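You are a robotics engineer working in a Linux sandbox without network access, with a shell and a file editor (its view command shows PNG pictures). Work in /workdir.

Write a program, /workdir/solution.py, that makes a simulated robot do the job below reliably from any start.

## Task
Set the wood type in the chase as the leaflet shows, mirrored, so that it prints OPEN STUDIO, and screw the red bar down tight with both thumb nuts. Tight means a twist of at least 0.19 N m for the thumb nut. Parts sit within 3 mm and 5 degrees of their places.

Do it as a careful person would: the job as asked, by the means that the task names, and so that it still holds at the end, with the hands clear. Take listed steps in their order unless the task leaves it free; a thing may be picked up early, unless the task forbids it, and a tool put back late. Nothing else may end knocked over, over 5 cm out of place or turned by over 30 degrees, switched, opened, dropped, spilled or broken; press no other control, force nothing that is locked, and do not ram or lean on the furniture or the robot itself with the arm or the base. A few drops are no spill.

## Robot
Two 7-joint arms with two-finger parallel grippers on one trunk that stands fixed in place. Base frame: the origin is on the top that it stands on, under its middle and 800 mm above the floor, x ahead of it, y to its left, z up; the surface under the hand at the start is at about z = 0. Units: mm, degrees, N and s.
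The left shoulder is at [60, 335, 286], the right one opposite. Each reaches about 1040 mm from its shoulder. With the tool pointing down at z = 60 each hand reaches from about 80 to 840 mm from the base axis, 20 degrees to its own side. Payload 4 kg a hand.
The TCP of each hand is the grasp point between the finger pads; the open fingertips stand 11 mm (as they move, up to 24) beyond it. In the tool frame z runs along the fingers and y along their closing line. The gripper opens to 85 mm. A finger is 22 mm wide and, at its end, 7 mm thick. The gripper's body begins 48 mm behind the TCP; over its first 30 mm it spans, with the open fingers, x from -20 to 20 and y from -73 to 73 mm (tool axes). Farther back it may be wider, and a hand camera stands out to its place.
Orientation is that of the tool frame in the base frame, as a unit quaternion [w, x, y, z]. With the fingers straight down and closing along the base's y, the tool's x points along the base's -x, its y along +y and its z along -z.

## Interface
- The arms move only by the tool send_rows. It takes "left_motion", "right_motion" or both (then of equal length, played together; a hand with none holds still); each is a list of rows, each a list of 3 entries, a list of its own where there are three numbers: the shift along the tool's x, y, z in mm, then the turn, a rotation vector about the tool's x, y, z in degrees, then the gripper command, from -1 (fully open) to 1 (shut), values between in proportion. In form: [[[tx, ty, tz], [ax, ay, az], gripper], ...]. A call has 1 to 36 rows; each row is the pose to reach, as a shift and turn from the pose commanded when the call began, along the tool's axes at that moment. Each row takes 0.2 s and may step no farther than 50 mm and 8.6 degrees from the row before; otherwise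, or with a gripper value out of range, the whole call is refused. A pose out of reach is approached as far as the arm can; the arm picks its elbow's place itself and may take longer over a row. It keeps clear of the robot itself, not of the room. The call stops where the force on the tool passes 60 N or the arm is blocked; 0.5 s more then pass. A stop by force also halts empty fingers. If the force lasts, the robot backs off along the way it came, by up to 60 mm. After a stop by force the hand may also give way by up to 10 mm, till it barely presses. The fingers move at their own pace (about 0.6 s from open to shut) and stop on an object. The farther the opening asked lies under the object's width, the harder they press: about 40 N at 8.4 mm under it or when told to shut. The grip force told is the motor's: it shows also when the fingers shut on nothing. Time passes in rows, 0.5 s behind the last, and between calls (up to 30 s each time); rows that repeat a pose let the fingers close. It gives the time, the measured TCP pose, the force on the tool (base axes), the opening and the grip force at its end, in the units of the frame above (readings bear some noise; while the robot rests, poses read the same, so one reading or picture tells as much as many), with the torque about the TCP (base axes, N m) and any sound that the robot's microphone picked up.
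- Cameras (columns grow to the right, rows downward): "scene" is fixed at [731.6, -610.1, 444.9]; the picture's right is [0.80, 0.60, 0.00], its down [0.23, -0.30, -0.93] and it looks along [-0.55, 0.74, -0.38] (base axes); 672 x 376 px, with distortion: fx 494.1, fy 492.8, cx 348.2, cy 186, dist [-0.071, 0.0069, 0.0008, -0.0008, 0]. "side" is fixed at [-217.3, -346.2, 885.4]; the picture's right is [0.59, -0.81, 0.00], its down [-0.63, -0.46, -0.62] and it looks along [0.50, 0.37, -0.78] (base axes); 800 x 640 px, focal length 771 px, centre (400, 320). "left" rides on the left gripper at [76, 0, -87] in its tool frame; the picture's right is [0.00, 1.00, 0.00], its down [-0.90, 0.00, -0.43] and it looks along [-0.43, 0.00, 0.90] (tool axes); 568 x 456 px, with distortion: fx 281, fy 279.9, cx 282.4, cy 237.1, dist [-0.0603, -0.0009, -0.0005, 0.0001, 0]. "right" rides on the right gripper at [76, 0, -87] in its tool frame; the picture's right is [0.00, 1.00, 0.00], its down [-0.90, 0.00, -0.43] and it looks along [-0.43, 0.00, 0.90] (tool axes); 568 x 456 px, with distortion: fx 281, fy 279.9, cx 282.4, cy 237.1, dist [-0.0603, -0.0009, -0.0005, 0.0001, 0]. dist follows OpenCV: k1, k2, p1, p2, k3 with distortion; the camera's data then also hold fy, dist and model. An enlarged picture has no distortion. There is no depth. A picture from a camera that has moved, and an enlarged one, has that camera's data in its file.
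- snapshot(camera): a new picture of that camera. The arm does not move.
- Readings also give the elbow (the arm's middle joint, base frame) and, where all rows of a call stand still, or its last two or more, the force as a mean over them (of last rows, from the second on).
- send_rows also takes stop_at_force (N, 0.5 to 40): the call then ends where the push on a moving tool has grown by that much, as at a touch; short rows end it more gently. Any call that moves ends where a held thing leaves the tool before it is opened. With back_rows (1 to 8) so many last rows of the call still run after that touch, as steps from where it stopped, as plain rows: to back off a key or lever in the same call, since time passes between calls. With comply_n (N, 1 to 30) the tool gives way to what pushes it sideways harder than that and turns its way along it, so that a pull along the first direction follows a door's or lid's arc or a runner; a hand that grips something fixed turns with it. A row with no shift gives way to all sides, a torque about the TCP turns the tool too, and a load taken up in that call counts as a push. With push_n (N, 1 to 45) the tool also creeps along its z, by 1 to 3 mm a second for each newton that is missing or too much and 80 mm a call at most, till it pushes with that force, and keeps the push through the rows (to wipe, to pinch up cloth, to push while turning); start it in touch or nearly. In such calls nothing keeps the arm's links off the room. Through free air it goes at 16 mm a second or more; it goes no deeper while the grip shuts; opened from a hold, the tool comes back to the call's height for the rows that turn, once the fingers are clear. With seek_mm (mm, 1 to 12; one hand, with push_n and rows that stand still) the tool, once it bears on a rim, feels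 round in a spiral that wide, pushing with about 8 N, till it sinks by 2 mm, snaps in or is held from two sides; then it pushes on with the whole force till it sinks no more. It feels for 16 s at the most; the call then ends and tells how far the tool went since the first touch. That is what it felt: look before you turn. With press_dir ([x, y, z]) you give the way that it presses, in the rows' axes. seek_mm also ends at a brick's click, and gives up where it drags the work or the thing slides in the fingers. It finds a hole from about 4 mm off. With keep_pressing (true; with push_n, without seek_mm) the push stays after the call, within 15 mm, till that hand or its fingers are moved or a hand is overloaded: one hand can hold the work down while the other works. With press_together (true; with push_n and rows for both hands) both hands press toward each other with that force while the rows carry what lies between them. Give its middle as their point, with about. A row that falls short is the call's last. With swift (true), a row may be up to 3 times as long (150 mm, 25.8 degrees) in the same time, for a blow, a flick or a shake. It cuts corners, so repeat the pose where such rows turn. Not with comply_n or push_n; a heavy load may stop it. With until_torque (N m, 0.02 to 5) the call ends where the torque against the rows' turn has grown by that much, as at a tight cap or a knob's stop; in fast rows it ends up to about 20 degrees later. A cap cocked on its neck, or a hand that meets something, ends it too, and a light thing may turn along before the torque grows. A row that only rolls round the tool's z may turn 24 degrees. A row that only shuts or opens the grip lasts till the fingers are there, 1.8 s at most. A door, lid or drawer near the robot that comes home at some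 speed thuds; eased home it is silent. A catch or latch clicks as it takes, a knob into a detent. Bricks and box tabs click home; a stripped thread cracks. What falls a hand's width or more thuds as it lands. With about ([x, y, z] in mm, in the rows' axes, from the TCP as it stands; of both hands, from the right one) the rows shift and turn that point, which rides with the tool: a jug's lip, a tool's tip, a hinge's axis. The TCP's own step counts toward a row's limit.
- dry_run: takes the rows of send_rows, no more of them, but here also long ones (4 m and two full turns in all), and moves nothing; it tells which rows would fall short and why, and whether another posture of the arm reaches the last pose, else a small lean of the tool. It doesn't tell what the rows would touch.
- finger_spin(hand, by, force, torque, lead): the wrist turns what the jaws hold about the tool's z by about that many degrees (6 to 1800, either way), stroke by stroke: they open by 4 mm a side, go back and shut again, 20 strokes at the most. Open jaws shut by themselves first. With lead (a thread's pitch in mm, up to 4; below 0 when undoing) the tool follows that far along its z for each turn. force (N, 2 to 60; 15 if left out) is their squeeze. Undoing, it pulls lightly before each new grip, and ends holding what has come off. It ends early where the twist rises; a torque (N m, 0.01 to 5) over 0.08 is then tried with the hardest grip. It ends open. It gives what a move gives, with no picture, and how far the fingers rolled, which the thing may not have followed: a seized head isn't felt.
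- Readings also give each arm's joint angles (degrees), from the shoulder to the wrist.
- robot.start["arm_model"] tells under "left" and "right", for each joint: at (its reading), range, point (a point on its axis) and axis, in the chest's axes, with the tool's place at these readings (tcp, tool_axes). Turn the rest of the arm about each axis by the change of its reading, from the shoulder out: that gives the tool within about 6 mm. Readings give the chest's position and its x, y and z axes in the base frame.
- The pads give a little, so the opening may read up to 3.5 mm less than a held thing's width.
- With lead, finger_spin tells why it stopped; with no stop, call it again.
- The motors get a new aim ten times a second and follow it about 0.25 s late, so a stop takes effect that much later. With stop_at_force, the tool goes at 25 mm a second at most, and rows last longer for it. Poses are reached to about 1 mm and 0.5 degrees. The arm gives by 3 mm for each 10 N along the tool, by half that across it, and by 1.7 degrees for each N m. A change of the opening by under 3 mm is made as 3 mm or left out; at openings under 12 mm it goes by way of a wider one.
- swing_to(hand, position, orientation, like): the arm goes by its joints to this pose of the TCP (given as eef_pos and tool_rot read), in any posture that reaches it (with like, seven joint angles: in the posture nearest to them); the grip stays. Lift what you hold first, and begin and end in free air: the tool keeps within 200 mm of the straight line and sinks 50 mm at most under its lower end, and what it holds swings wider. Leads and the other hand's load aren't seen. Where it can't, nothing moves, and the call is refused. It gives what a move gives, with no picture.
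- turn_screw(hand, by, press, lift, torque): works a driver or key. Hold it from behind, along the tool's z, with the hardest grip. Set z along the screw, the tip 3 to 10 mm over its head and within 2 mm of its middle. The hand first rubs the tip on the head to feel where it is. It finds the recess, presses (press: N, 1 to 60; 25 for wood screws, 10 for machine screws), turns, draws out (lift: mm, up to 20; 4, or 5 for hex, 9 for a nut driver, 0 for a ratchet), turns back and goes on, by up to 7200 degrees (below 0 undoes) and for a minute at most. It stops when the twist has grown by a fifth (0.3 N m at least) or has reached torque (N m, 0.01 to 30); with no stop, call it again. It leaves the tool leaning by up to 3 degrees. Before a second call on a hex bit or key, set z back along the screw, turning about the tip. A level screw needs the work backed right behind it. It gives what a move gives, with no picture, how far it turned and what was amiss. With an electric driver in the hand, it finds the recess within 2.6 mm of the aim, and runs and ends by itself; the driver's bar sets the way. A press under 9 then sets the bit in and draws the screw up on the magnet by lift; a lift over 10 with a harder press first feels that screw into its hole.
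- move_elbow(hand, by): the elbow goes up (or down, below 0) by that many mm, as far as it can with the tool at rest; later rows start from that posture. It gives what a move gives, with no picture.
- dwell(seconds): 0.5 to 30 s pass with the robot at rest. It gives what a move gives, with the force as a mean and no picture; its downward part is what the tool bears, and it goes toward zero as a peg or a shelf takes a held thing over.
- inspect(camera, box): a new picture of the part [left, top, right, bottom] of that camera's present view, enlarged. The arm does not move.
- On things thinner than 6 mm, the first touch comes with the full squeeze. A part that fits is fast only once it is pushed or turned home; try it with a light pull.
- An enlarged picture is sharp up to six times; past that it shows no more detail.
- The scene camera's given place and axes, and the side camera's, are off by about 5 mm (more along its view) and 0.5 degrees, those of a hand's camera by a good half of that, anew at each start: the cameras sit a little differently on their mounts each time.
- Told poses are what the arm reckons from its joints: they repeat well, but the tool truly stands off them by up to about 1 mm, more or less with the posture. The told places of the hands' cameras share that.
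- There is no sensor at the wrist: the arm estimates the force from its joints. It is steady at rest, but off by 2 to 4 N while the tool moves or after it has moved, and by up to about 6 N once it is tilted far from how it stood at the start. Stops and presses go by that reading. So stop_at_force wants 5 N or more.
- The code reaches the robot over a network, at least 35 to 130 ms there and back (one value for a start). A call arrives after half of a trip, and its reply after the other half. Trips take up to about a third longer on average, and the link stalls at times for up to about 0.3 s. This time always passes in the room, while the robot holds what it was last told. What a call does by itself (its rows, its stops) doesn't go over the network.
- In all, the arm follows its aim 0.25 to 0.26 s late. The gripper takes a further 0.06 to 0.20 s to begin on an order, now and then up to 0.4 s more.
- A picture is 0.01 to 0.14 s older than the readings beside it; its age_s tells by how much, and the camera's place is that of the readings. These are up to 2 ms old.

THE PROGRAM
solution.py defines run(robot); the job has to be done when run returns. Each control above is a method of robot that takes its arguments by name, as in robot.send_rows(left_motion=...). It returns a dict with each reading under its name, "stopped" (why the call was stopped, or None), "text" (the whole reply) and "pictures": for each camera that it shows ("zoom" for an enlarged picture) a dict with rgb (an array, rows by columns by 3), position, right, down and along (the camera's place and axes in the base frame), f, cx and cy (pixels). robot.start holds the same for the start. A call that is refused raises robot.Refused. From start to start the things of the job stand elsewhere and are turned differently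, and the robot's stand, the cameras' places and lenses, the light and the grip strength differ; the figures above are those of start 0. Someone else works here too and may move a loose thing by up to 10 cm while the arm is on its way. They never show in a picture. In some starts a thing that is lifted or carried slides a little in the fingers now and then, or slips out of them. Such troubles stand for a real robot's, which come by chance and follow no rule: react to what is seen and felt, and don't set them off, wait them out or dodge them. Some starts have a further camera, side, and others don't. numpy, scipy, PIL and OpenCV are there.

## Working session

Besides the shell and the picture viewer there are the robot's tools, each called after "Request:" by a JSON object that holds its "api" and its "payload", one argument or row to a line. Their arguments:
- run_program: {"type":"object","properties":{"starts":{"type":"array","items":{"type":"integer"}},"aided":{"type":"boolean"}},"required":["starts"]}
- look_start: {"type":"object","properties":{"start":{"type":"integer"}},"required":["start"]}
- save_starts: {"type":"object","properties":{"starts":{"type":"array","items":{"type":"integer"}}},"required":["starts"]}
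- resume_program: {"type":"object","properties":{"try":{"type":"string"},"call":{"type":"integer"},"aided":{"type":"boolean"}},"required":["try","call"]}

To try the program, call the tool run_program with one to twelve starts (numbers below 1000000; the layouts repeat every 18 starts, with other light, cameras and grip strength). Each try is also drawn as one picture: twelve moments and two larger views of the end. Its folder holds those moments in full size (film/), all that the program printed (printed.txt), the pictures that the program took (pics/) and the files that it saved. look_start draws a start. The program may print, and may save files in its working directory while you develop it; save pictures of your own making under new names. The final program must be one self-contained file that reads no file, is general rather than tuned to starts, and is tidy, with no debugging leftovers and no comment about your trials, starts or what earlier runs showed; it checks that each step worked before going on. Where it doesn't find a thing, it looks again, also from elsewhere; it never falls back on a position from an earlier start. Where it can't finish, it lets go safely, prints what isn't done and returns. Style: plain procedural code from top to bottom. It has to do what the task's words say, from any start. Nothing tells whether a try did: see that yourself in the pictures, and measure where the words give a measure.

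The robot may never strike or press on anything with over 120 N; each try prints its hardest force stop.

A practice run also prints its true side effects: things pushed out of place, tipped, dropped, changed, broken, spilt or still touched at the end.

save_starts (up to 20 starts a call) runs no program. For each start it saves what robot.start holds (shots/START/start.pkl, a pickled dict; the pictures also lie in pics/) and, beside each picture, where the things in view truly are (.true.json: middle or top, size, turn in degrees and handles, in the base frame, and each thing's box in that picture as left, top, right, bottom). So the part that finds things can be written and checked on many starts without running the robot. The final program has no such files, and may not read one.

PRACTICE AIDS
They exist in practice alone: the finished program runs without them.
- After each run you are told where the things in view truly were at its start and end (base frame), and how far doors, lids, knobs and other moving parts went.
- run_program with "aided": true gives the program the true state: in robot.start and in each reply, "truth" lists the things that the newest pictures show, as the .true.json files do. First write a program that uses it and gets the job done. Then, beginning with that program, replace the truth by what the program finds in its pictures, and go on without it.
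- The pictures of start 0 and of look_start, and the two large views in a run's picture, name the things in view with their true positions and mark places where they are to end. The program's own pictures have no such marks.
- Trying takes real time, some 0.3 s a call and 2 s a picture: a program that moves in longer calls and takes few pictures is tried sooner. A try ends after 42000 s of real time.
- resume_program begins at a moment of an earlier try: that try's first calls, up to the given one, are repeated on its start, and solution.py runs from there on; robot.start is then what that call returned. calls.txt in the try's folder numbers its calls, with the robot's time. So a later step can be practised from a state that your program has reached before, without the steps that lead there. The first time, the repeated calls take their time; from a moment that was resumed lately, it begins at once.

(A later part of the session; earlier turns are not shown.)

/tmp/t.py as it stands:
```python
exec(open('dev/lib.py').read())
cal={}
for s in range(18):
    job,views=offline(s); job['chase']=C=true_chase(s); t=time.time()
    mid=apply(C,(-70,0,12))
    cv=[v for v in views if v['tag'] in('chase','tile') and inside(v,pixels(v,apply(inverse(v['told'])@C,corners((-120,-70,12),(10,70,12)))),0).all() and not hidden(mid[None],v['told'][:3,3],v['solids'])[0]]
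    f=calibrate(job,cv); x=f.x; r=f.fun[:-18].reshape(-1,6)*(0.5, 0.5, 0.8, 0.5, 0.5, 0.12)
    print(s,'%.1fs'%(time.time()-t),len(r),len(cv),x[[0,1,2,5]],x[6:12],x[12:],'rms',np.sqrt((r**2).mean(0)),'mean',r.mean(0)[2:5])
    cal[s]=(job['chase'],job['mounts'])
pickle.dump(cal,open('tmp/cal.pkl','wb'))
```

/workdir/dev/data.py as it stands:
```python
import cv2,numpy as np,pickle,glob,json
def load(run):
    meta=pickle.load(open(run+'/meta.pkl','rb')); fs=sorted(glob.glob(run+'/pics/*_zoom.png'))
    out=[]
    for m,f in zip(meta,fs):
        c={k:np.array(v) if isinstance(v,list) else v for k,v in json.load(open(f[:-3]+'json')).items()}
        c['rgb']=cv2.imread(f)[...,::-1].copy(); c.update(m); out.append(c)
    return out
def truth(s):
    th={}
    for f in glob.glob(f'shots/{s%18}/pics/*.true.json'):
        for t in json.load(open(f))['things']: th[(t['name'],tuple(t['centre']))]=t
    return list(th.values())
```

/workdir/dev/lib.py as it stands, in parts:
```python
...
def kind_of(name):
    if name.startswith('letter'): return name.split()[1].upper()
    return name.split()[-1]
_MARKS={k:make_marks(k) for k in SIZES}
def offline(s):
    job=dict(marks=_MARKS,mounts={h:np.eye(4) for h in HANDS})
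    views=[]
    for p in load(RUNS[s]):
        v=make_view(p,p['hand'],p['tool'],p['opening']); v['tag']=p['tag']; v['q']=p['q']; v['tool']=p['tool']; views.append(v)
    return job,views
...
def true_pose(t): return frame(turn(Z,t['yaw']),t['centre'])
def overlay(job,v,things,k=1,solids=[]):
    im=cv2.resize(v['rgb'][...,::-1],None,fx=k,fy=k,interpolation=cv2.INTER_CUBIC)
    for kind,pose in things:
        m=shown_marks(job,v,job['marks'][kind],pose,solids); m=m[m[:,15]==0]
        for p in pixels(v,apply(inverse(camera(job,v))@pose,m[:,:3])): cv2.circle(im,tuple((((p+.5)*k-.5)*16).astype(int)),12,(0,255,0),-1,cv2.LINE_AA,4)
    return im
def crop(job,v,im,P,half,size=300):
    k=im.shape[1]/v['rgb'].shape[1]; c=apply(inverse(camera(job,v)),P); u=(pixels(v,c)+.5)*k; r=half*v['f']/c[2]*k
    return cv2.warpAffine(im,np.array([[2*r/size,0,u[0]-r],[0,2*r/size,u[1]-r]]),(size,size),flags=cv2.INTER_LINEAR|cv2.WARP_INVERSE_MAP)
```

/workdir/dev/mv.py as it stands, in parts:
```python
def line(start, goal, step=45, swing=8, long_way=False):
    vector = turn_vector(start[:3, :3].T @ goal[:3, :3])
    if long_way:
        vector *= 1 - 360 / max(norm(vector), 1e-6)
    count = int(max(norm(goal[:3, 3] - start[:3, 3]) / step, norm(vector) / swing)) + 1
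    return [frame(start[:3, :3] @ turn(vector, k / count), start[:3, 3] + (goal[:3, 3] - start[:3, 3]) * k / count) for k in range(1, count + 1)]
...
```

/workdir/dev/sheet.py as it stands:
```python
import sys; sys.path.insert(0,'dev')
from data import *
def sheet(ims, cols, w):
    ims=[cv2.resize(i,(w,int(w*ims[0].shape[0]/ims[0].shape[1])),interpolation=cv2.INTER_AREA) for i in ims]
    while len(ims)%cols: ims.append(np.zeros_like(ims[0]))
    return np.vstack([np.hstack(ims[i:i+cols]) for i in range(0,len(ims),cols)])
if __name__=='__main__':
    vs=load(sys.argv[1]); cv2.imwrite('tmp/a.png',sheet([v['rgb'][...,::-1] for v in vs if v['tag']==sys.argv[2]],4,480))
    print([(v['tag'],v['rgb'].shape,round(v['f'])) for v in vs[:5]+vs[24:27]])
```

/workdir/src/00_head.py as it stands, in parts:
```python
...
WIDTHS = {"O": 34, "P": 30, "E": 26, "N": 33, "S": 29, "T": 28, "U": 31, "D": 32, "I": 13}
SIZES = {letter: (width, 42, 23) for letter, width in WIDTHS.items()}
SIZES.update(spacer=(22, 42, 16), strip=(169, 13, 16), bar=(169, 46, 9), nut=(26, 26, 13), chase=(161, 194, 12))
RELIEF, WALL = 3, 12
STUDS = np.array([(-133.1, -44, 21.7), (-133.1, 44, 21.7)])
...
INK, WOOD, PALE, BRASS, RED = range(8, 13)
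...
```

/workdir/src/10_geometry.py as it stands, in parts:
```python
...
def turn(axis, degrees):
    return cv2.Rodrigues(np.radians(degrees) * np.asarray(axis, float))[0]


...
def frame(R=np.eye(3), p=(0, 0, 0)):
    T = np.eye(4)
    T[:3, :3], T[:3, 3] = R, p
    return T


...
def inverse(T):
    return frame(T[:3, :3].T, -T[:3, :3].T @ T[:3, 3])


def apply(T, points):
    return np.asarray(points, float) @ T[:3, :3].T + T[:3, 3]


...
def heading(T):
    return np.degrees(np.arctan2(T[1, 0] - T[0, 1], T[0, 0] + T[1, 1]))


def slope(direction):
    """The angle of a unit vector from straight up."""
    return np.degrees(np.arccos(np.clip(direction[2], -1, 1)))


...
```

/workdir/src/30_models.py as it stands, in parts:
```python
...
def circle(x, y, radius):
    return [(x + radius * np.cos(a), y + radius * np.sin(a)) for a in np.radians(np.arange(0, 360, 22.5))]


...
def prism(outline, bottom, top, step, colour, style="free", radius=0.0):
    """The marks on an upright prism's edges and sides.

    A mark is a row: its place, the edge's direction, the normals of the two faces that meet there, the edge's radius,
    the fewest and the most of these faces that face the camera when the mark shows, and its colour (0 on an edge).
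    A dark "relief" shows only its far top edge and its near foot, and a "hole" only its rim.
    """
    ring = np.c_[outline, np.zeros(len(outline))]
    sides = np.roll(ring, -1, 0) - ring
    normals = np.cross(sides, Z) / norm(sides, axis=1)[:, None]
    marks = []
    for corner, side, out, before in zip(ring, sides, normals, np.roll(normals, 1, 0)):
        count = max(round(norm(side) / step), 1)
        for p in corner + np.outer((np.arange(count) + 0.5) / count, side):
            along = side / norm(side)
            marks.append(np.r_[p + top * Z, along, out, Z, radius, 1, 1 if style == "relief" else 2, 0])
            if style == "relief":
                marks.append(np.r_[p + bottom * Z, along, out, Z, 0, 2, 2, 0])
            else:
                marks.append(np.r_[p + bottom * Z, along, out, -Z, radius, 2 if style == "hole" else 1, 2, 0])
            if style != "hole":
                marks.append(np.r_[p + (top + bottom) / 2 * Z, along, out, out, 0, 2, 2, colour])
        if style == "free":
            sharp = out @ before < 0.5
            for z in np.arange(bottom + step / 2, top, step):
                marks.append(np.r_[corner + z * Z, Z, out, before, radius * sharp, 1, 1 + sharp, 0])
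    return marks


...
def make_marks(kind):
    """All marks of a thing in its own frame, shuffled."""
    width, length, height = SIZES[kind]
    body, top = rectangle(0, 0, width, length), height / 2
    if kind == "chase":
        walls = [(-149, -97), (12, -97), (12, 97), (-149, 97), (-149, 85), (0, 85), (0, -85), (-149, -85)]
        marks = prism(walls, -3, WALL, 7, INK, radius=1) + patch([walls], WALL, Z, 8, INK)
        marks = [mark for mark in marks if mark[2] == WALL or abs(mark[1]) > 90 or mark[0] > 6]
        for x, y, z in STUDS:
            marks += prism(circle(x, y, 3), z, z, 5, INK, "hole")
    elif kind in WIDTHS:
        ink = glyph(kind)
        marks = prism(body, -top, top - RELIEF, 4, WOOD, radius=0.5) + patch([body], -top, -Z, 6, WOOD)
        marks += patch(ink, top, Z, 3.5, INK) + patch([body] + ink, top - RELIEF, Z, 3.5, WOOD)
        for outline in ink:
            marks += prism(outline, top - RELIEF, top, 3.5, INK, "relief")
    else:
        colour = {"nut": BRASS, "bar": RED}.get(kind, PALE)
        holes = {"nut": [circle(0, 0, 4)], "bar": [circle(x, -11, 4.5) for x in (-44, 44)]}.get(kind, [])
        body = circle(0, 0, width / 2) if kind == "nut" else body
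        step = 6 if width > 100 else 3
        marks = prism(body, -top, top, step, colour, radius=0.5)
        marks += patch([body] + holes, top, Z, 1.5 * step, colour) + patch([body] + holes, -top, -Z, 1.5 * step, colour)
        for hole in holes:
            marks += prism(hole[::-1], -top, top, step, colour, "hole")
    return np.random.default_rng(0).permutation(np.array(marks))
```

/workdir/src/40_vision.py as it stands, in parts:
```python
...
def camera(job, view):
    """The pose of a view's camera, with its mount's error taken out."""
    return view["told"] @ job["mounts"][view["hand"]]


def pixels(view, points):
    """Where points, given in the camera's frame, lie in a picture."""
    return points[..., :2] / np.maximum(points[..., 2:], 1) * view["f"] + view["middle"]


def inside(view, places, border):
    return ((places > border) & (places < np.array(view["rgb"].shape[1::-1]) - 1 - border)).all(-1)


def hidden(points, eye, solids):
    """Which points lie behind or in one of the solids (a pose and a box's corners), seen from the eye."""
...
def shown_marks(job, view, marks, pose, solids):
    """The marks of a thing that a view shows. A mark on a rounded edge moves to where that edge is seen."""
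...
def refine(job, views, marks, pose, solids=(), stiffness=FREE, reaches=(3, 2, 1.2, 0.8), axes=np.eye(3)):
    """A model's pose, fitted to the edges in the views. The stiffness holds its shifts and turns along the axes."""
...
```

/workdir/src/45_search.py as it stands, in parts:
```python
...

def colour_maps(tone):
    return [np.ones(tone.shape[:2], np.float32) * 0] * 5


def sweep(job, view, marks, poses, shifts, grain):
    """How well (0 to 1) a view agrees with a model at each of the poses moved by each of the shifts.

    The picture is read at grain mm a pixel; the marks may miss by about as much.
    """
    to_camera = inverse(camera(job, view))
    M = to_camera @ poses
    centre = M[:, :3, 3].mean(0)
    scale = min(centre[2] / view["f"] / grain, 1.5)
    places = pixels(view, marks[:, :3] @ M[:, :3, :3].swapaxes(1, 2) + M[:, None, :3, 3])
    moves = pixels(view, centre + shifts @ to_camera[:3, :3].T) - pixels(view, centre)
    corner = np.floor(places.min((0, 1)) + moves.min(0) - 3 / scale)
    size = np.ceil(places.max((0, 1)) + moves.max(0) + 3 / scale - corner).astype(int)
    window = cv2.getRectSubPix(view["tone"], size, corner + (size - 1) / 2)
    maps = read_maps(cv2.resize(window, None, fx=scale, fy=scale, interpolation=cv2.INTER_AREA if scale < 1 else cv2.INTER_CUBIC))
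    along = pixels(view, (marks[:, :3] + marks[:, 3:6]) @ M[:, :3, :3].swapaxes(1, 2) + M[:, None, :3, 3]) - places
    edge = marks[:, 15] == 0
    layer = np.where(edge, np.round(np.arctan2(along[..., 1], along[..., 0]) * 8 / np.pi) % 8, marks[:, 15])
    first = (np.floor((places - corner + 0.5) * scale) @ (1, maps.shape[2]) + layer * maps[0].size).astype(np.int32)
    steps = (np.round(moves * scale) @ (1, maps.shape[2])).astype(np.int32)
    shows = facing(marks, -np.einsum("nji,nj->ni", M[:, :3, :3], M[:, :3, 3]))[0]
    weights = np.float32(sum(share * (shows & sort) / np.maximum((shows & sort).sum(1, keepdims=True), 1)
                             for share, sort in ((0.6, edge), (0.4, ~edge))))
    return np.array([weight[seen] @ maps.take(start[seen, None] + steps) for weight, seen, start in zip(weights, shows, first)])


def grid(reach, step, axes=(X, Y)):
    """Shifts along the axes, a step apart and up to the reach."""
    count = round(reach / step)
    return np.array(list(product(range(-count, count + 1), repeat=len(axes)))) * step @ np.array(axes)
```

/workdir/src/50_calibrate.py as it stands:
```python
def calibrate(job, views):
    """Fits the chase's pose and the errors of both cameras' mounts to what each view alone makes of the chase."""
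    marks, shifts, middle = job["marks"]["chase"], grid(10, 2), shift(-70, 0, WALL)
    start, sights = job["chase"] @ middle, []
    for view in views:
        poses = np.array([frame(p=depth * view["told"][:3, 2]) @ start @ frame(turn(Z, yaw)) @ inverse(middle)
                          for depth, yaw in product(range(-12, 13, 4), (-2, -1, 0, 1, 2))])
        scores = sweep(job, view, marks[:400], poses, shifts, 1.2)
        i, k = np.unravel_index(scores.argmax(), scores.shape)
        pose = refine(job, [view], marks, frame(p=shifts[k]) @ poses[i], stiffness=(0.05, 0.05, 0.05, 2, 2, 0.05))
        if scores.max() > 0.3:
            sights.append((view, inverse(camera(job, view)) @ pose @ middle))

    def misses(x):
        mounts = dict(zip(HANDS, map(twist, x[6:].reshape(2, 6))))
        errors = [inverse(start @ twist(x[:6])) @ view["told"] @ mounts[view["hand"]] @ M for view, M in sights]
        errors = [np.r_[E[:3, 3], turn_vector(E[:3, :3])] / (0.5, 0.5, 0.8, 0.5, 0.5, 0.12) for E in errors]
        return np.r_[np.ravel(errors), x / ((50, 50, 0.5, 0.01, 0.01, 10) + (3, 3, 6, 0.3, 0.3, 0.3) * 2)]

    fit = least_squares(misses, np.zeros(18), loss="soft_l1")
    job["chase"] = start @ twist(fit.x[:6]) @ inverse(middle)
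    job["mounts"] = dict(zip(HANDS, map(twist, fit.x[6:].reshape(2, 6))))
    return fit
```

```bash
cd /workdir && sed -i 's/loss="soft_l1"/loss="cauchy"/' src/50_calibrate.py && python3 /tmp/t.py | cut -c1-130 && cat > /tmp/c.py <<'EOF'
exec(open('dev/lib.py').read())
cal=pickle.load(open('tmp/cal.pkl','rb')); rows=[]
for s in range(18):
    job,views=offline(s); job['chase'],job['mounts']=cal[s]
    tiles=[v for v in views if v['tag']=='tile']
    def samp(v,P):
        u=pixels(v,apply(inverse(camera(job,v)),P)); ok=inside(v,u,3)&~hidden(P,camera(job,v)[:3,3],v['solids']); u=np.round(u[ok]).astype(int); return v['tone'][u[:,1],u[:,0]]
    for t in truth(s):
        if t['tilt']: continue
        k=kind_of(t['name']); P=true_pose(t)
        vs=[v for v in tiles if inside(v,pixels(v,apply(inverse(camera(job,v)),P[:3,3])),30) and norm(camera(job,v)[:2,3]-P[:2,3])<260]
        if not vs: continue
        P=refine(job,vs,_MARKS[k],P,stiffness=(.05,.05,1,100,100,.05))
        for v in vs:
            m=shown_marks(job,v,_MARKS[k],P,[])
            for c in np.unique(m[:,15]):
                for top in (0,1):
                    mm=m[(m[:,15]==c)&((m[:,8]>.5)==top)]
                    if c and len(mm)>3: rows.append((s,v['hand']=='left',c,top,*np.median(samp(v,apply(P,mm[:,:3])),0)))
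    for v in tiles:
        for c,P in ((13,apply(job['chase'],grid(10,5)+(30,0,-3))),(14,grid(10,5)+(130,30,0)),(14,grid(10,5)+(330,-430,0)),(14,grid(10,5)+(250,520,0)),(15,apply(job['chase'],grid(4,2)+(6,0,12)))):
            x=samp(v,P)
            if len(x)>10: rows.append((s,v['hand']=='left',c,1,*np.median(x,0)))
rows=np.array(rows); np.save('tmp/col.npy',rows)
EOF
python3 /tmp/c.py; cat > /tmp/p.py <<'EOF'
import numpy as np,cv2
rows=np.load('tmp/col.npy'); im=np.full((700,2000,3),255,np.uint8)
col={8:(0,0,0),9:(0,100,255),10:(180,180,0),11:(0,200,200),12:(0,0,255),13:(255,100,0),14:(0,160,0),15:(200,0,200)}
for s,h,c,top,r,g,b in rows:
    cc=col[int(c)]
    p=(int(250+(r-g)*700),int(550-(g-b)*600)); cv2.circle(im,p,2,cc,-1 if top else 1)
    hue=np.degrees(np.arctan2(g-b,r-g)); sat=np.hypot(g-b,r-g)
    cv2.circle(im,(int(1200+(r-b+.3)*500),int(690-(r-3.6)*320)),2,cc,-1 if top else 1)
for x in np.arange(-.2,1.3,.2): cv2.line(im,(int(250+x*700),0),(int(250+x*700),700),(200,200,200)); cv2.putText(im,'%.1f'%x,(int(250+x*700),695),0,.5,(0,0,0)); cv2.putText(im,'%.1f'%x,(0,int(550-x*600)),0,.5,(0,0,0)); cv2.putText(im,'%.1f'%x,(int(1200+(x+.3)*500),695),0,.5,(0,0,0))
for y in np.arange(3.8,5.8,.2): cv2.putText(im,'%.1f'%y,(1160,int(690-(y-3.6)*320)),0,.5,(0,0,0))
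cv2.imwrite('tmp/a.png',im)
EOF
python3 /tmp/p.py
```

```text
0 0.3s 11 11 [ 0.72  0.64 -0.05 -0.19] [ 1.98  0.04 -1.6  -0.01 -0.14 -0.03] [ 0.17  3.01  0.27 -0.07 -0.14  0.16] rms [0.72 0.71 
1 0.3s 11 11 [ 1.45 -0.56  0.05 -0.18] [-3.08  0.55  1.67  0.05 -0.06  0.08] [-2.39 -2.33 -1.77  0.   -0.16  0.21] rms [0.29 0.64 
2 0.4s 13 13 [ 0.48  0.2  -0.18 -0.02] [ 0.39 -1.75 -1.46  0.05  0.15 -0.1 ] [-3.15 -0.28  0.02  0.01 -0.03  0.13] rms [0.37 0.81 
3 0.3s 11 11 [ 1.82  0.29 -0.1  -0.27] [-1.73  2.82 -2.08  0.06 -0.18  0.3 ] [ 0.28  3.1   2.66  0.01  0.03 -0.12] rms [0.93 1.51 
4 0.4s 13 13 [ 1.5  -1.04 -0.2   0.12] [ 0.07  0.1  -5.73 -0.06  0.06  0.11] [-0.78 -1.47  1.9   0.01  0.04 -0.11] rms [0.68 3.71 
5 0.4s 10 10 [ 1.49  0.36 -0.12  0.15] [-3.32  2.37 -3.14 -0.1  -0.09  0.08] [-1.07 -0.56 -9.42  0.02  0.02  0.  ] rms [0.54 0.72 
6 0.4s 13 13 [ 0.36  0.02 -0.   -0.1 ] [-0.83  1.93  2.03 -0.07  0.03 -0.02] [ 1.99 -0.33 -1.66  0.17  0.14 -0.02] rms [1.49 3.45 
7 0.4s 13 13 [0.12 0.11 0.04 0.25] [-0.25  1.51  1.38 -0.12  0.19  0.02] [ 3.21  5.18 -6.46 -0.08 -0.05 -0.07] rms [0.93 0.67 0.41
8 0.5s 13 13 [ 1.27  0.38 -0.24 -0.1 ] [ 2.37  1.09  3.27 -0.01 -0.04  0.02] [-0.91  2.68 -1.54 -0.13 -0.01  0.12] rms [0.36 0.62 
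9 0.3s 10 10 [ 0.98  0.46 -0.08  0.1 ] [ 0.82  1.12 -6.7  -0.12  0.02  0.19] [-0.74  2.52 -2.24  0.11  0.03  0.  ] rms [1.93 0.64 
10 0.4s 13 13 [ 1.94 -0.11 -0.03  0.07] [ 3.75 -3.86  9.12  0.08 -0.05  0.12] [ 1.77  2.58 -3.56 -0.21 -0.13  0.15] rms [0.54 0.84
11 0.6s 13 13 [ 1.24  0.19 -0.1   0.22] [ 2.8  -0.89  6.42  0.04 -0.02  0.05] [ 0.77 -0.76 -5.06  0.06  0.21 -0.08] rms [1.18 4.63
12 0.3s 11 11 [ 1.22 -0.25 -0.05  0.14] [-2.61 -0.13  2.44  0.03 -0.1   0.05] [ 0.12  1.   -4.58  0.06  0.14 -0.27] rms [0.38 0.62
13 0.5s 11 11 [1.1  0.74 0.05 0.18] [-1.37 -4.72 -7.04  0.17  0.09 -0.11] [ 1.55  2.84 -0.76  0.16  0.05  0.01] rms [0.76 0.63 1.1
14 0.3s 13 13 [0.7  0.32 0.08 0.06] [-4.09  0.24 -2.34  0.05 -0.1   0.1 ] [-1.17 -0.01  3.01 -0.06 -0.09  0.1 ] rms [0.62 2.89 1.8
15 0.3s 9 9 [ 0.92 -0.05  0.03 -0.06] [-3.87 -0.74 -0.75  0.06 -0.06  0.07] [-0.15  0.35 -1.06  0.03  0.12  0.06] rms [0.94 0.77 0
16 0.3s 10 10 [ 0.47 -0.67  0.07 -0.2 ] [-0.91 -0.15 -5.29  0.04 -0.14  0.05] [-3.    0.4  -0.41  0.08 -0.06 -0.08] rms [0.21 1.47
17 0.3s 11 11 [ 0.55 -0.05  0.06  0.08] [ 0.55  0.94 -0.57  0.09  0.05 -0.03] [ 1.04 -2.38 -0.35  0.05 -0.08  0.08] rms [0.57 0.97
```

View /workdir/tmp/a.png

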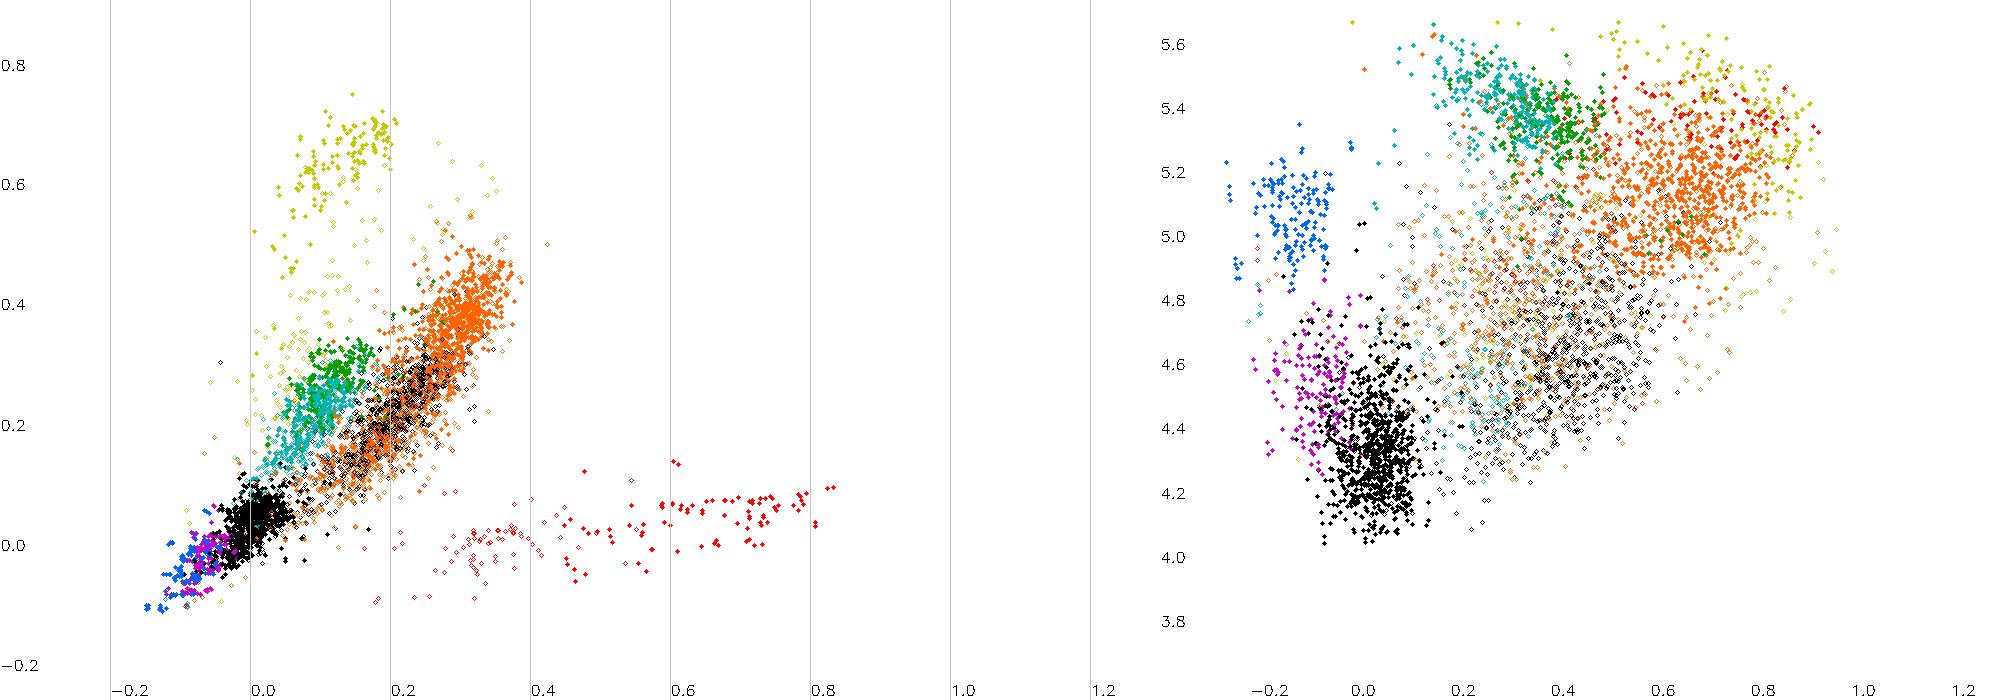

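```bash
cd /workdir && python3 - <<'EOF'
p='src/30_models.py'; s=open(p).read()
s=s.replace('prism(outline, top - RELIEF, top, 3.5, INK, "relief")','prism(outline, top - RELIEF, top, 3.5, WOOD, "relief")')
s=s.replace('''            if style != "hole":
''','''            if style == "free":
''')
s=s.replace('''prism(outline, top - RELIEF, top, 3.5, WOOD, "relief")''','''prism(outline, top - RELIEF, top, 3.5, WOOD, "relief")''')
open(p,'w').write(s)
p='src/45_search.py'; s=open(p).read()
a=s.index('def colour_maps('); b=s.index('def sweep(')
s=s[:a]+'''def ramp(value, zero, one):
    return np.clip((value - zero) / (one - zero), 0, 1)


def colour_maps(tone):
    """How much each pixel looks like ink, type wood, pale wood, brass and red paint."""
    red, green, blue = cv2.split(tone)
    u, v = red - green, green - blue
    warm, orange = ramp(u + v, 0.08, 0.2), ramp(u - 0.62 * v, -0.01, 0.035)
    brass, paint = ramp(v - u, 0.22, 0.33), ramp(u - v, 0.12, 0.25)
    return [ramp(red, 5, 4.75) * ramp(u + v, 0.32, 0.18), warm * orange * (1 - paint),
            warm * (1 - orange) * (1 - brass), brass, paint]


'''+s[b:]
open(p,'w').write(s)
p='src/00_head.py'; s=open(p).read()
s=s.replace('RELIEF, WALL = 3, 12','RELIEF, WALL, BOARD, FLOOR = 3, 12, 9, 12')
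open(p,'w').write(s)
EOF
cat > src/48_find.py <<'EOF'


# ---------------------------------------------------------------- finding things

def views_of(job, views, point, radius, count):
    """The sharpest views, each from another place, that show a ball round the point."""
    ranked = []
    for view in views:
        seen_from = camera(job, view)
        local = apply(inverse(seen_from), point)
        if local[2] > 30 and inside(view, pixels(view, local), radius * view["f"] / local[2]):
            ranked.append((norm(local) * local[2] / view["f"] / max(seen_from[2, 3] - point[2], 1), seen_from[:3, 3], view))
    chosen = []
    for _, eye, view in sorted(ranked, key=lambda entry: entry[0]):
        if (len(chosen) < count and all(norm(eye - other) > 10 for other, _ in chosen)
                and not hidden(point[None], eye, view["solids"])[0]):
            chosen.append((eye, view))
    return [view for _, view in chosen]


def agreement(job, views, marks, poses, shifts, grain):
    """A sweep's scores over several views. The worst third is left out, since something may stand in the way."""
    scores = np.sort([sweep(job, view, marks, np.array(poses), shifts, grain) for view in views], axis=0)
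    return scores[len(views) // 3:].mean(0)


def best_of(job, views, marks, poses, shifts, grain):
    """The best score of a sweep, and its pose."""
    scores = agreement(job, views, marks, poses, shifts, grain)
    i, k = np.unravel_index(scores.argmax(), scores.shape)
    return scores[i, k], frame(p=shifts[k]) @ poses[i]


def match(job, views, marks, pose, solids=()):
    """How closely (0 to 1) the views agree with a model at a pose."""
    shown = [shown_marks(job, view, marks, pose, solids) for view in views]
    scores = sorted(sweep(job, view, seen, pose[None], np.zeros((1, 3)), 0.45)[0, 0] if len(seen) > 20 else 0
                    for view, seen in zip(views, shown))
    return np.mean(scores[len(views) // 3:])


def lying(job, kind, face, place, yaws, supports):
    """The poses of a thing that lies level at a place with a given side up."""
    lowest = (job["marks"][kind][:, :3] @ face[2]).min()
    return [frame(turn(Z, yaw) @ face, (*place[:2], support - lowest)) for yaw in yaws for support in supports]


def spots(job, views, kind, cells):
    """The places in the cells (64 mm squares) where something like this thing may lie, the likeliest first."""
    radius, marks, found = norm(SIZES[kind][:2]) / 2, job["marks"][kind][:110], []
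    step = 4 if radius < 50 else 8
    yaws = [0] if kind == "nut" else np.arange(0, 360 if kind == "chase" else 180, 60 * step / radius)
    shifts = grid(32 + step, step)
    for cell in cells:
        seeing = views_of(job, views, np.r_[cell[:2], 20], 40 + 0.3 * radius, 4)
        if not seeing:
            continue
        poses = lying(job, kind, np.eye(3), cell, yaws, [BOARD if radius > 50 else BOARD / 2])
        scores = agreement(job, seeing, marks, poses, shifts, step / 2)
        square = scores.max(0).reshape(int(len(shifts) ** 0.5), -1)
        peaks = np.pad((square == cv2.dilate(square, np.ones((5, 5))))[1:-1, 1:-1], 1)
        found += [(scores[:, k].max(), frame(p=shifts[k]) @ poses[scores[:, k].argmax()]) for k in np.flatnonzero(peaks)]
    return sorted(found, key=lambda entry: -entry[0])


def identify(job, views, kinds, guess, faces):
    """Which of these kinds of thing, with one of these sides up, lies about at the guess: score, kind and pose."""
    radius = norm(SIZES[kinds[0]][:2]) / 2
    views = views_of(job, views, guess[:3, 3], min(radius, 40), 5)
    if not views:
        return 0, kinds[0], guess
    sectors = [np.arange(a, a + 90, 10) for a in range(0, 360, 90)]
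    if radius > 50:
        sectors = [heading(guess) + a + np.arange(-8, 9, 2) for a in (0, 180)]
    rough = [(*best_of(job, views[:3], job["marks"][kind][:150], lying(job, kind, face, guess[:2, 3], yaws, (0, BOARD)),
                       grid(9, 3), 1.5), kind) for kind, face, yaws in product(kinds, faces, sectors)]
    found = []
    for _, pose, kind in sorted(rough, key=lambda entry: -entry[0])[:8]:
        marks = job["marks"][kind]
        for tilts, yaw, grain in ((grid(52, 13) if kind == "nut" else grid(30, 15), 10, 1.5), (grid(5, 5), 4, 0.9)):
            poses = [frame(turn(tilt + k * yaw * Z, min(30 / radius, 1)) @ pose[:3, :3], pose[:3, 3])
                     for tilt in tilts for k in (-1, 0, 1)]
            pose = best_of(job, views[:4], marks[:160], poses, grid(4 * grain, 2 * grain, np.eye(3)), grain)[1]
        pose = refine(job, views, marks, pose, reaches=(2, 1.5, 1, 0.8))
        found.append((match(job, views, marks, pose), kind, pose))
    return max(found, key=lambda entry: entry[0])
EOF
cat > /tmp/t.py <<'EOF'
exec(open('dev/lib.py').read())
cal=pickle.load(open('tmp/cal.pkl','rb'))
cells=grid(600,64)+(280,20,0); cells=cells[abs(cells[:,0]-280)<270]
for s in map(int,sys.argv[1:]):
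    job,views=offline(s); job['chase'],job['mounts']=cal[s]; views=[v for v in views if v['tag'] in('wide','tile')]
    T=truth(s)
    for k,grp in (('U',list(WIDTHS)),('spacer',['spacer']),('nut',['nut']),('bar',['bar']),('strip',['strip']),('chase',[])):
        t=time.time(); sp=spots(job,views,k,cells); out=[]
        P=[np.array(x['centre'][:2]) for x in T if kind_of(x['name']) in grp] or [job['chase'][:2,3]]
        kept=[]
        for sc,p in sp:
            if all(norm(p[:2,3]-q[:2,3])>18 for _,q in kept): kept.append((sc,p))
            if len(kept)>60: break
        for p in P:
            d=[norm(q[:2,3]-p) for _,q in kept]; i=int(np.argmin(d)); out.append('#%d %.2f d%.0f'%(i,kept[i][0],d[i]))
        print(s,k,'%.1fs'%(time.time()-t),' | '.join(out),'next %.2f'%kept[len(P)][0])
EOF
python3 /tmp/t.py 0 4 10
```

```text
0 U 1.5s #5 0.66 d4 | #6 0.65 d1 | #4 0.67 d8 | #3 0.70 d2 | #8 0.58 d7 | #7 0.62 d6 | #1 0.73 d1 | #0 0.81 d2 | #10 0.55 d5 | #2 0.71 d4 next 0.55
0 spacer 1.4s #0 0.82 d0 | #1 0.81 d5 next 0.74
0 nut 0.7s #0 0.76 d3 | #1 0.74 d3 next 0.60
0 bar 1.6s #0 0.79 d4 next 0.47
0 strip 1.6s #10 0.77 d1 next 0.81
0 chase 4.0s #0 0.81 d8 next 0.75
4 U 1.5s #0 0.65 d2 | #1 0.60 d1 | #6 0.50 d1 | #10 0.46 d5 | #9 0.47 d2 | #26 0.37 d2 | #3 0.55 d6 | #5 0.51 d2 | #4 0.52 d9 | #2 0.58 d3 next 0.46
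4 spacer 1.5s #1 0.77 d2 | #3 0.73 d2 next 0.73
4 nut 0.8s #0 0.79 d0 | #1 0.76 d1 next 0.62
4 bar 1.7s #0 0.76 d2 next 0.69
4 strip 1.6s #1 0.76 d5 next 0.76
4 chase 3.7s #0 0.69 d3 next 0.69
10 U 1.5s #0 0.75 d1 | #4 0.69 d1 | #5 0.68 d4 | #7 0.63 d1 | #8 0.61 d5 | #6 0.65 d1 | #2 0.71 d5 | #1 0.71 d5 | #9 0.55 d8 | #3 0.69 d2 next 0.55
10 spacer 1.5s #0 0.80 d3 | #1 0.76 d0 next 0.74
10 nut 0.8s #0 0.69 d1 | #13 0.49 d2 next 0.62
10 bar 1.7s #0 0.77 d2 next 0.69
10 strip 1.7s #6 0.80 d5 next 0.80
10 chase 3.8s #0 0.80 d3 next 0.75
```

```bash
cd /workdir && cat >> src/00_head.py <<'EOF'

# The turns that bring each side of a box up, its face first.
FACES = [Rotation.from_euler("xy", angles, degrees=True).as_matrix()
         for angles in ((0, 0), (0, 90), (0, -90), (90, 0), (-90, 0), (180, 0))]
EOF
cat > /tmp/t.py <<'EOF'
exec(open('dev/lib.py').read())
cal=pickle.load(open('tmp/cal.pkl','rb'))
cells=grid(600,64)+(280,20,0); cells=cells[abs(cells[:,0]-280)<270]
res={}
for s in map(int,sys.argv[1:]):
    job,views=offline(s); job['chase'],job['mounts']=cal[s]; views=[v for v in views if v['tag'] in('wide','tile')]
    T=truth(s); res[s]=[]
    for k,grp,n in (('U',list(WIDTHS),14),('spacer',['spacer'],10),('nut',['nut'],14),('bar',['bar'],2),('strip',['strip'],5)):
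        t=time.time(); sp=spots(job,views,k,cells); out=[]; kept=[]; false=[]
        TT=[x for x in T if kind_of(x['name']) in grp]; got={}
        for sc,p in sp:
            if any(norm(p[:2,3]-q[:2,3])<(12 if k!='strip' else 8) for q in kept): continue
            if any(norm(p[:2,3]-q[:2,3])<25 for _,_,q in got.values()) and k!='strip': continue
            kept.append(p)
            r=identify(job,views,grp,p,FACES[:1])
            if r[0]<.55 and k=='U': r=max(r,identify(job,views,grp,p,FACES[1:]),key=lambda e:e[0])
            d=[norm(r[2][:3,3]-x['centre']) for x in TT]; i=int(np.argmin(d))
            if d[i]<5 and (i not in got or got[i][0]<r[0]): got[i]=r
            elif d[i]>=5: false.append('%.2f%s(%d,%d)'%(r[0],r[1][0],*r[2][:2,3]))
            if len(kept)>=n: break
        for i,x in enumerate(TT):
            if i not in got: out.append('MISSING '+kind_of(x['name'])); continue
            sc,kk,p=got[i]; res[s].append((kk,p)); dy=(heading(p)-x['yaw']+180)%360-180
            if kk in 'OSNI' or kk in('spacer','strip'): dy=(dy+90)%180-90
            bad=kk!=kind_of(x['name']) or abs(slope(p[:3,2])-x['tilt'])>4 or (abs(dy)>4 and kk!='nut' and x['tilt']<10) or norm(p[:3,3]-x['centre'])>3
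            out.append('%s%.2f'%(kk[0],sc)+(' BAD[%s t%d/%d dy%d %s]'%(kind_of(x['name']),slope(p[:3,2]),x['tilt'],dy,np.round(p[:3,3]-x['centre'])) if bad else ''))
        print(s,'%.0fs'%(time.time()-t),' '.join(out),'| false',' '.join(sorted(false)[::-1][:3]),flush=True)
    pickle.dump(res[s],open('tmp/parts%d.pkl'%s,'wb'))
EOF
export OMP_NUM_THREADS=1 OPENBLAS_NUM_THREADS=1; (python3 /tmp/t.py 0 4 10 > /tmp/o1 &) ; python3 /tmp/t.py 3 7 8; sleep 5; cat /tmp/o1
```

```text
3 12s O0.75 P0.79 BAD[P t8/0 dy0 [ 1.  1. -3.]] MISSING E N0.77 BAD[N t7/0 dy0 [ 1.  1. -4.]] S0.79 T0.74 U0.82 BAD[U t0/0 dy0 [ 2. -1. -2.]] D0.74 MISSING I O0.77 | false 0.65E(148,254) 0.63P(520,139) 0.58D(523,130)
3 3s s0.72 BAD[spacer t10/0 dy0 [1. 1. 1.]] s0.66 BAD[spacer t2/0 dy-1 [-1.  1. -3.]] | false 0.57s(123,-324) 0.56s(426,153) 0.55s(144,-184)
3 4s n0.73 BAD[nut t10/0 dy124 [ 0.  0. -0.]] n0.74 | false 0.61n(558,-407) 0.61n(496,-408) 0.60n(511,-444)
3 2s b0.87 | false 0.41b(368,222)
3 2s MISSING strip | false 0.63s(450,349) 0.60s(329,-434) 0.58s(425,306)
7 12s O0.79 P0.64 E0.81 N0.65 BAD[N t6/0 dy0 [-1.  2. -1.]] S0.74 T0.70 BAD[T t6/0 dy1 [-3.  1. -1.]] U0.80 D0.75 I0.77 BAD[I t5/0 dy0 [-2.  2. -3.]] O0.85 | false 0.62I(565,123) 0.52U(245,277) 0.51I(392,-532)
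7 3s MISSING spacer MISSING spacer | false 0.67s(133,-281) 0.66s(535,-420) 0.62s(537,479)
7 4s n0.73 n0.74 | false 0.69n(551,-529) 0.66n(546,-454) 0.63n(548,-546)
7 2s b0.89 BAD[bar t4/0 dy0 [-2.  0.  1.]] | false 0.61b(523,619)
7 2s MISSING strip | false 0.58s(194,109) 0.57s(57,104) 0.57s(198,-22)
8 11s O0.80 P0.82 E0.79 N0.81 S0.77 T0.80 U0.79 BAD[U t23/17 dy0 [-0.  0.  0.]] D0.74 I0.82 O0.87 | false 0.68I(531,589) 0.60I(575,99) 0.60I(575,99)
8 3s s0.82 s0.72 BAD[spacer t24/0 dy0 [-4.  0.  1.]] | false 0.60s(528,-563) 0.59s(376,-451) 0.54s(347,-472)
8 4s n0.65 BAD[nut t4/0 dy-124 [1. 1. 0.]] n0.74 | false 0.64n(546,-454) 0.63n(550,-510) 0.61n(569,-488)
8 2s b0.90 | false 0.61b(526,621)
8 2s s0.89 BAD[strip t4/0 dy0 [ 1. -0.  0.]] | false 0.59s(469,156) 0.59s(469,137) 0.58s(470,117)
0 12s O0.75 P0.82 E0.77 N0.80 S0.77 T0.83 U0.78 D0.77 I0.75 BAD[I t91/90 dy87 [-0.  0.  4.]] O0.82 | false 0.61I(516,136) 0.58U(519,143) 0.57T(515,136)
0 3s s0.86 s0.78 | false 0.63s(119,-326) 0.59s(206,-229) 0.57s(214,-220)
0 4s n0.75 BAD[nut t10/0 dy-72 [-1.  3. -2.]] n0.76 | false 0.64n(494,-398) 0.63n(514,-461) 0.62n(554,-408)
0 2s b0.91 | false 0.41b(367,224)
0 2s MISSING strip | false 0.62s(377,-504) 0.58s(424,187) 0.58s(360,-438)
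4 12s O0.71 P0.65 E0.71 N0.58 S0.60 MISSING T U0.64 D0.66 I0.77 O0.72 | false 0.59I(395,-583) 0.56I(515,525) 0.55I(487,522)
4 3s s0.79 s0.80 | false 0.74s(488,212) 0.72s(141,616) 0.64s(565,297)
4 4s n0.83 BAD[nut t7/0 dy-155 [ 1. -1.  1.]] n0.71 BAD[nut t8/0 dy-83 [-0. -2.  1.]] | false 0.67n(550,-563) 0.59n(563,-574) 0.57n(568,-262)
4 2s b0.91 | false 0.55b(524,517)
4 2s s0.84 | false 0.79s(79,621) 0.66s(524,616) 0.58s(197,53)
10 12s O0.81 P0.84 E0.78 N0.83 S0.82 T0.81 U0.87 D0.78 I0.82 BAD[I t0/0 dy0 [ 0.  1. -4.]] O0.80 | false 0.61U(560,73) 0.56I(541,111) 0.54E(558,190)
10 3s s0.81 BAD[spacer t7/0 dy0 [ 2. -0.  0.]] s0.83 | false 0.68s(319,-566) 0.68s(318,-577) 0.63s(348,-482)
10 5s n0.78 MISSING nut | false 0.65n(567,-510) 0.64n(569,-516) 0.64n(546,-452)
10 2s b0.92 | false 0.62b(524,616)
10 2s MISSING strip | false 0.67s(379,-496) 0.64s(193,-39) 0.63s(200,101)
```

```bash
cd /workdir && cat > /tmp/v.py <<'EOF'
exec(open('dev/lib.py').read())
cal=pickle.load(open('tmp/cal.pkl','rb')); ims=[]
for s,k,i in ((3,'P',0),(3,'I',0),(7,'spacer',0),(7,'strip',0),(4,'N',0)):
    job,views=offline(s); job['chase'],job['mounts']=cal[s]; views=[v for v in views if v['tag'] in('wide','tile')]
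    t=[x for x in truth(s) if kind_of(x['name'])==k]; t=sorted(t,key=lambda x:x['centre'])[i]; P=true_pose(t)
    vs=views_of(job,views,P[:3,3],25,5)
    print(k,[(v['hand'][0],v['tag'][0],np.round(camera(job,v)[:2,3]-P[:2,3])) for v in vs])
    ims+=[crop(job,v,overlay(job,v,[(k,P)],4),P[:3,3],40 if k!='strip' else 100,360) for v in vs]+[np.zeros((360,360,3),np.uint8)]*(5-len(vs))
cv2.imwrite('tmp/a.png',sheet(ims,5,360))
EOF
python3 /tmp/v.py
```

```text
P [('l', 't', array([-32., -29.])), ('r', 't', array([118.,   5.])), ('r', 't', array([-33., 126.])), ('l', 't', array([  98., -151.])), ('r', 'w', array([  47., -116.]))]
I [('l', 't', array([173., -41.])), ('l', 't', array([  54., -159.])), ('r', 'w', array([ 104., -124.])), ('l', 'w', array([105.,  80.])), ('l', 'w', array([ 122., -281.]))]
spacer [('r', 't', array([308.,  -6.])), ('r', 't', array([188., 113.])), ('r', 'w', array([ 239., -125.])), ('l', 'w', array([237.,  78.])), ('r', 'w', array([258., 235.]))]
strip [('l', 't', array([-37.,  -8.])), ('r', 't', array([-184.,   29.])), ('r', 't', array([-57., 149.])), ('l', 't', array([-187., -127.])), ('r', 'w', array([-37., -91.]))]
N [('r', 't', array([-26.,  11.])), ('r', 't', array([-145.,  131.])), ('l', 'w', array([-93.,  86.])), ('r', 'w', array([ -94., -108.])), ('r', 'w', array([-74., 251.]))]
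```

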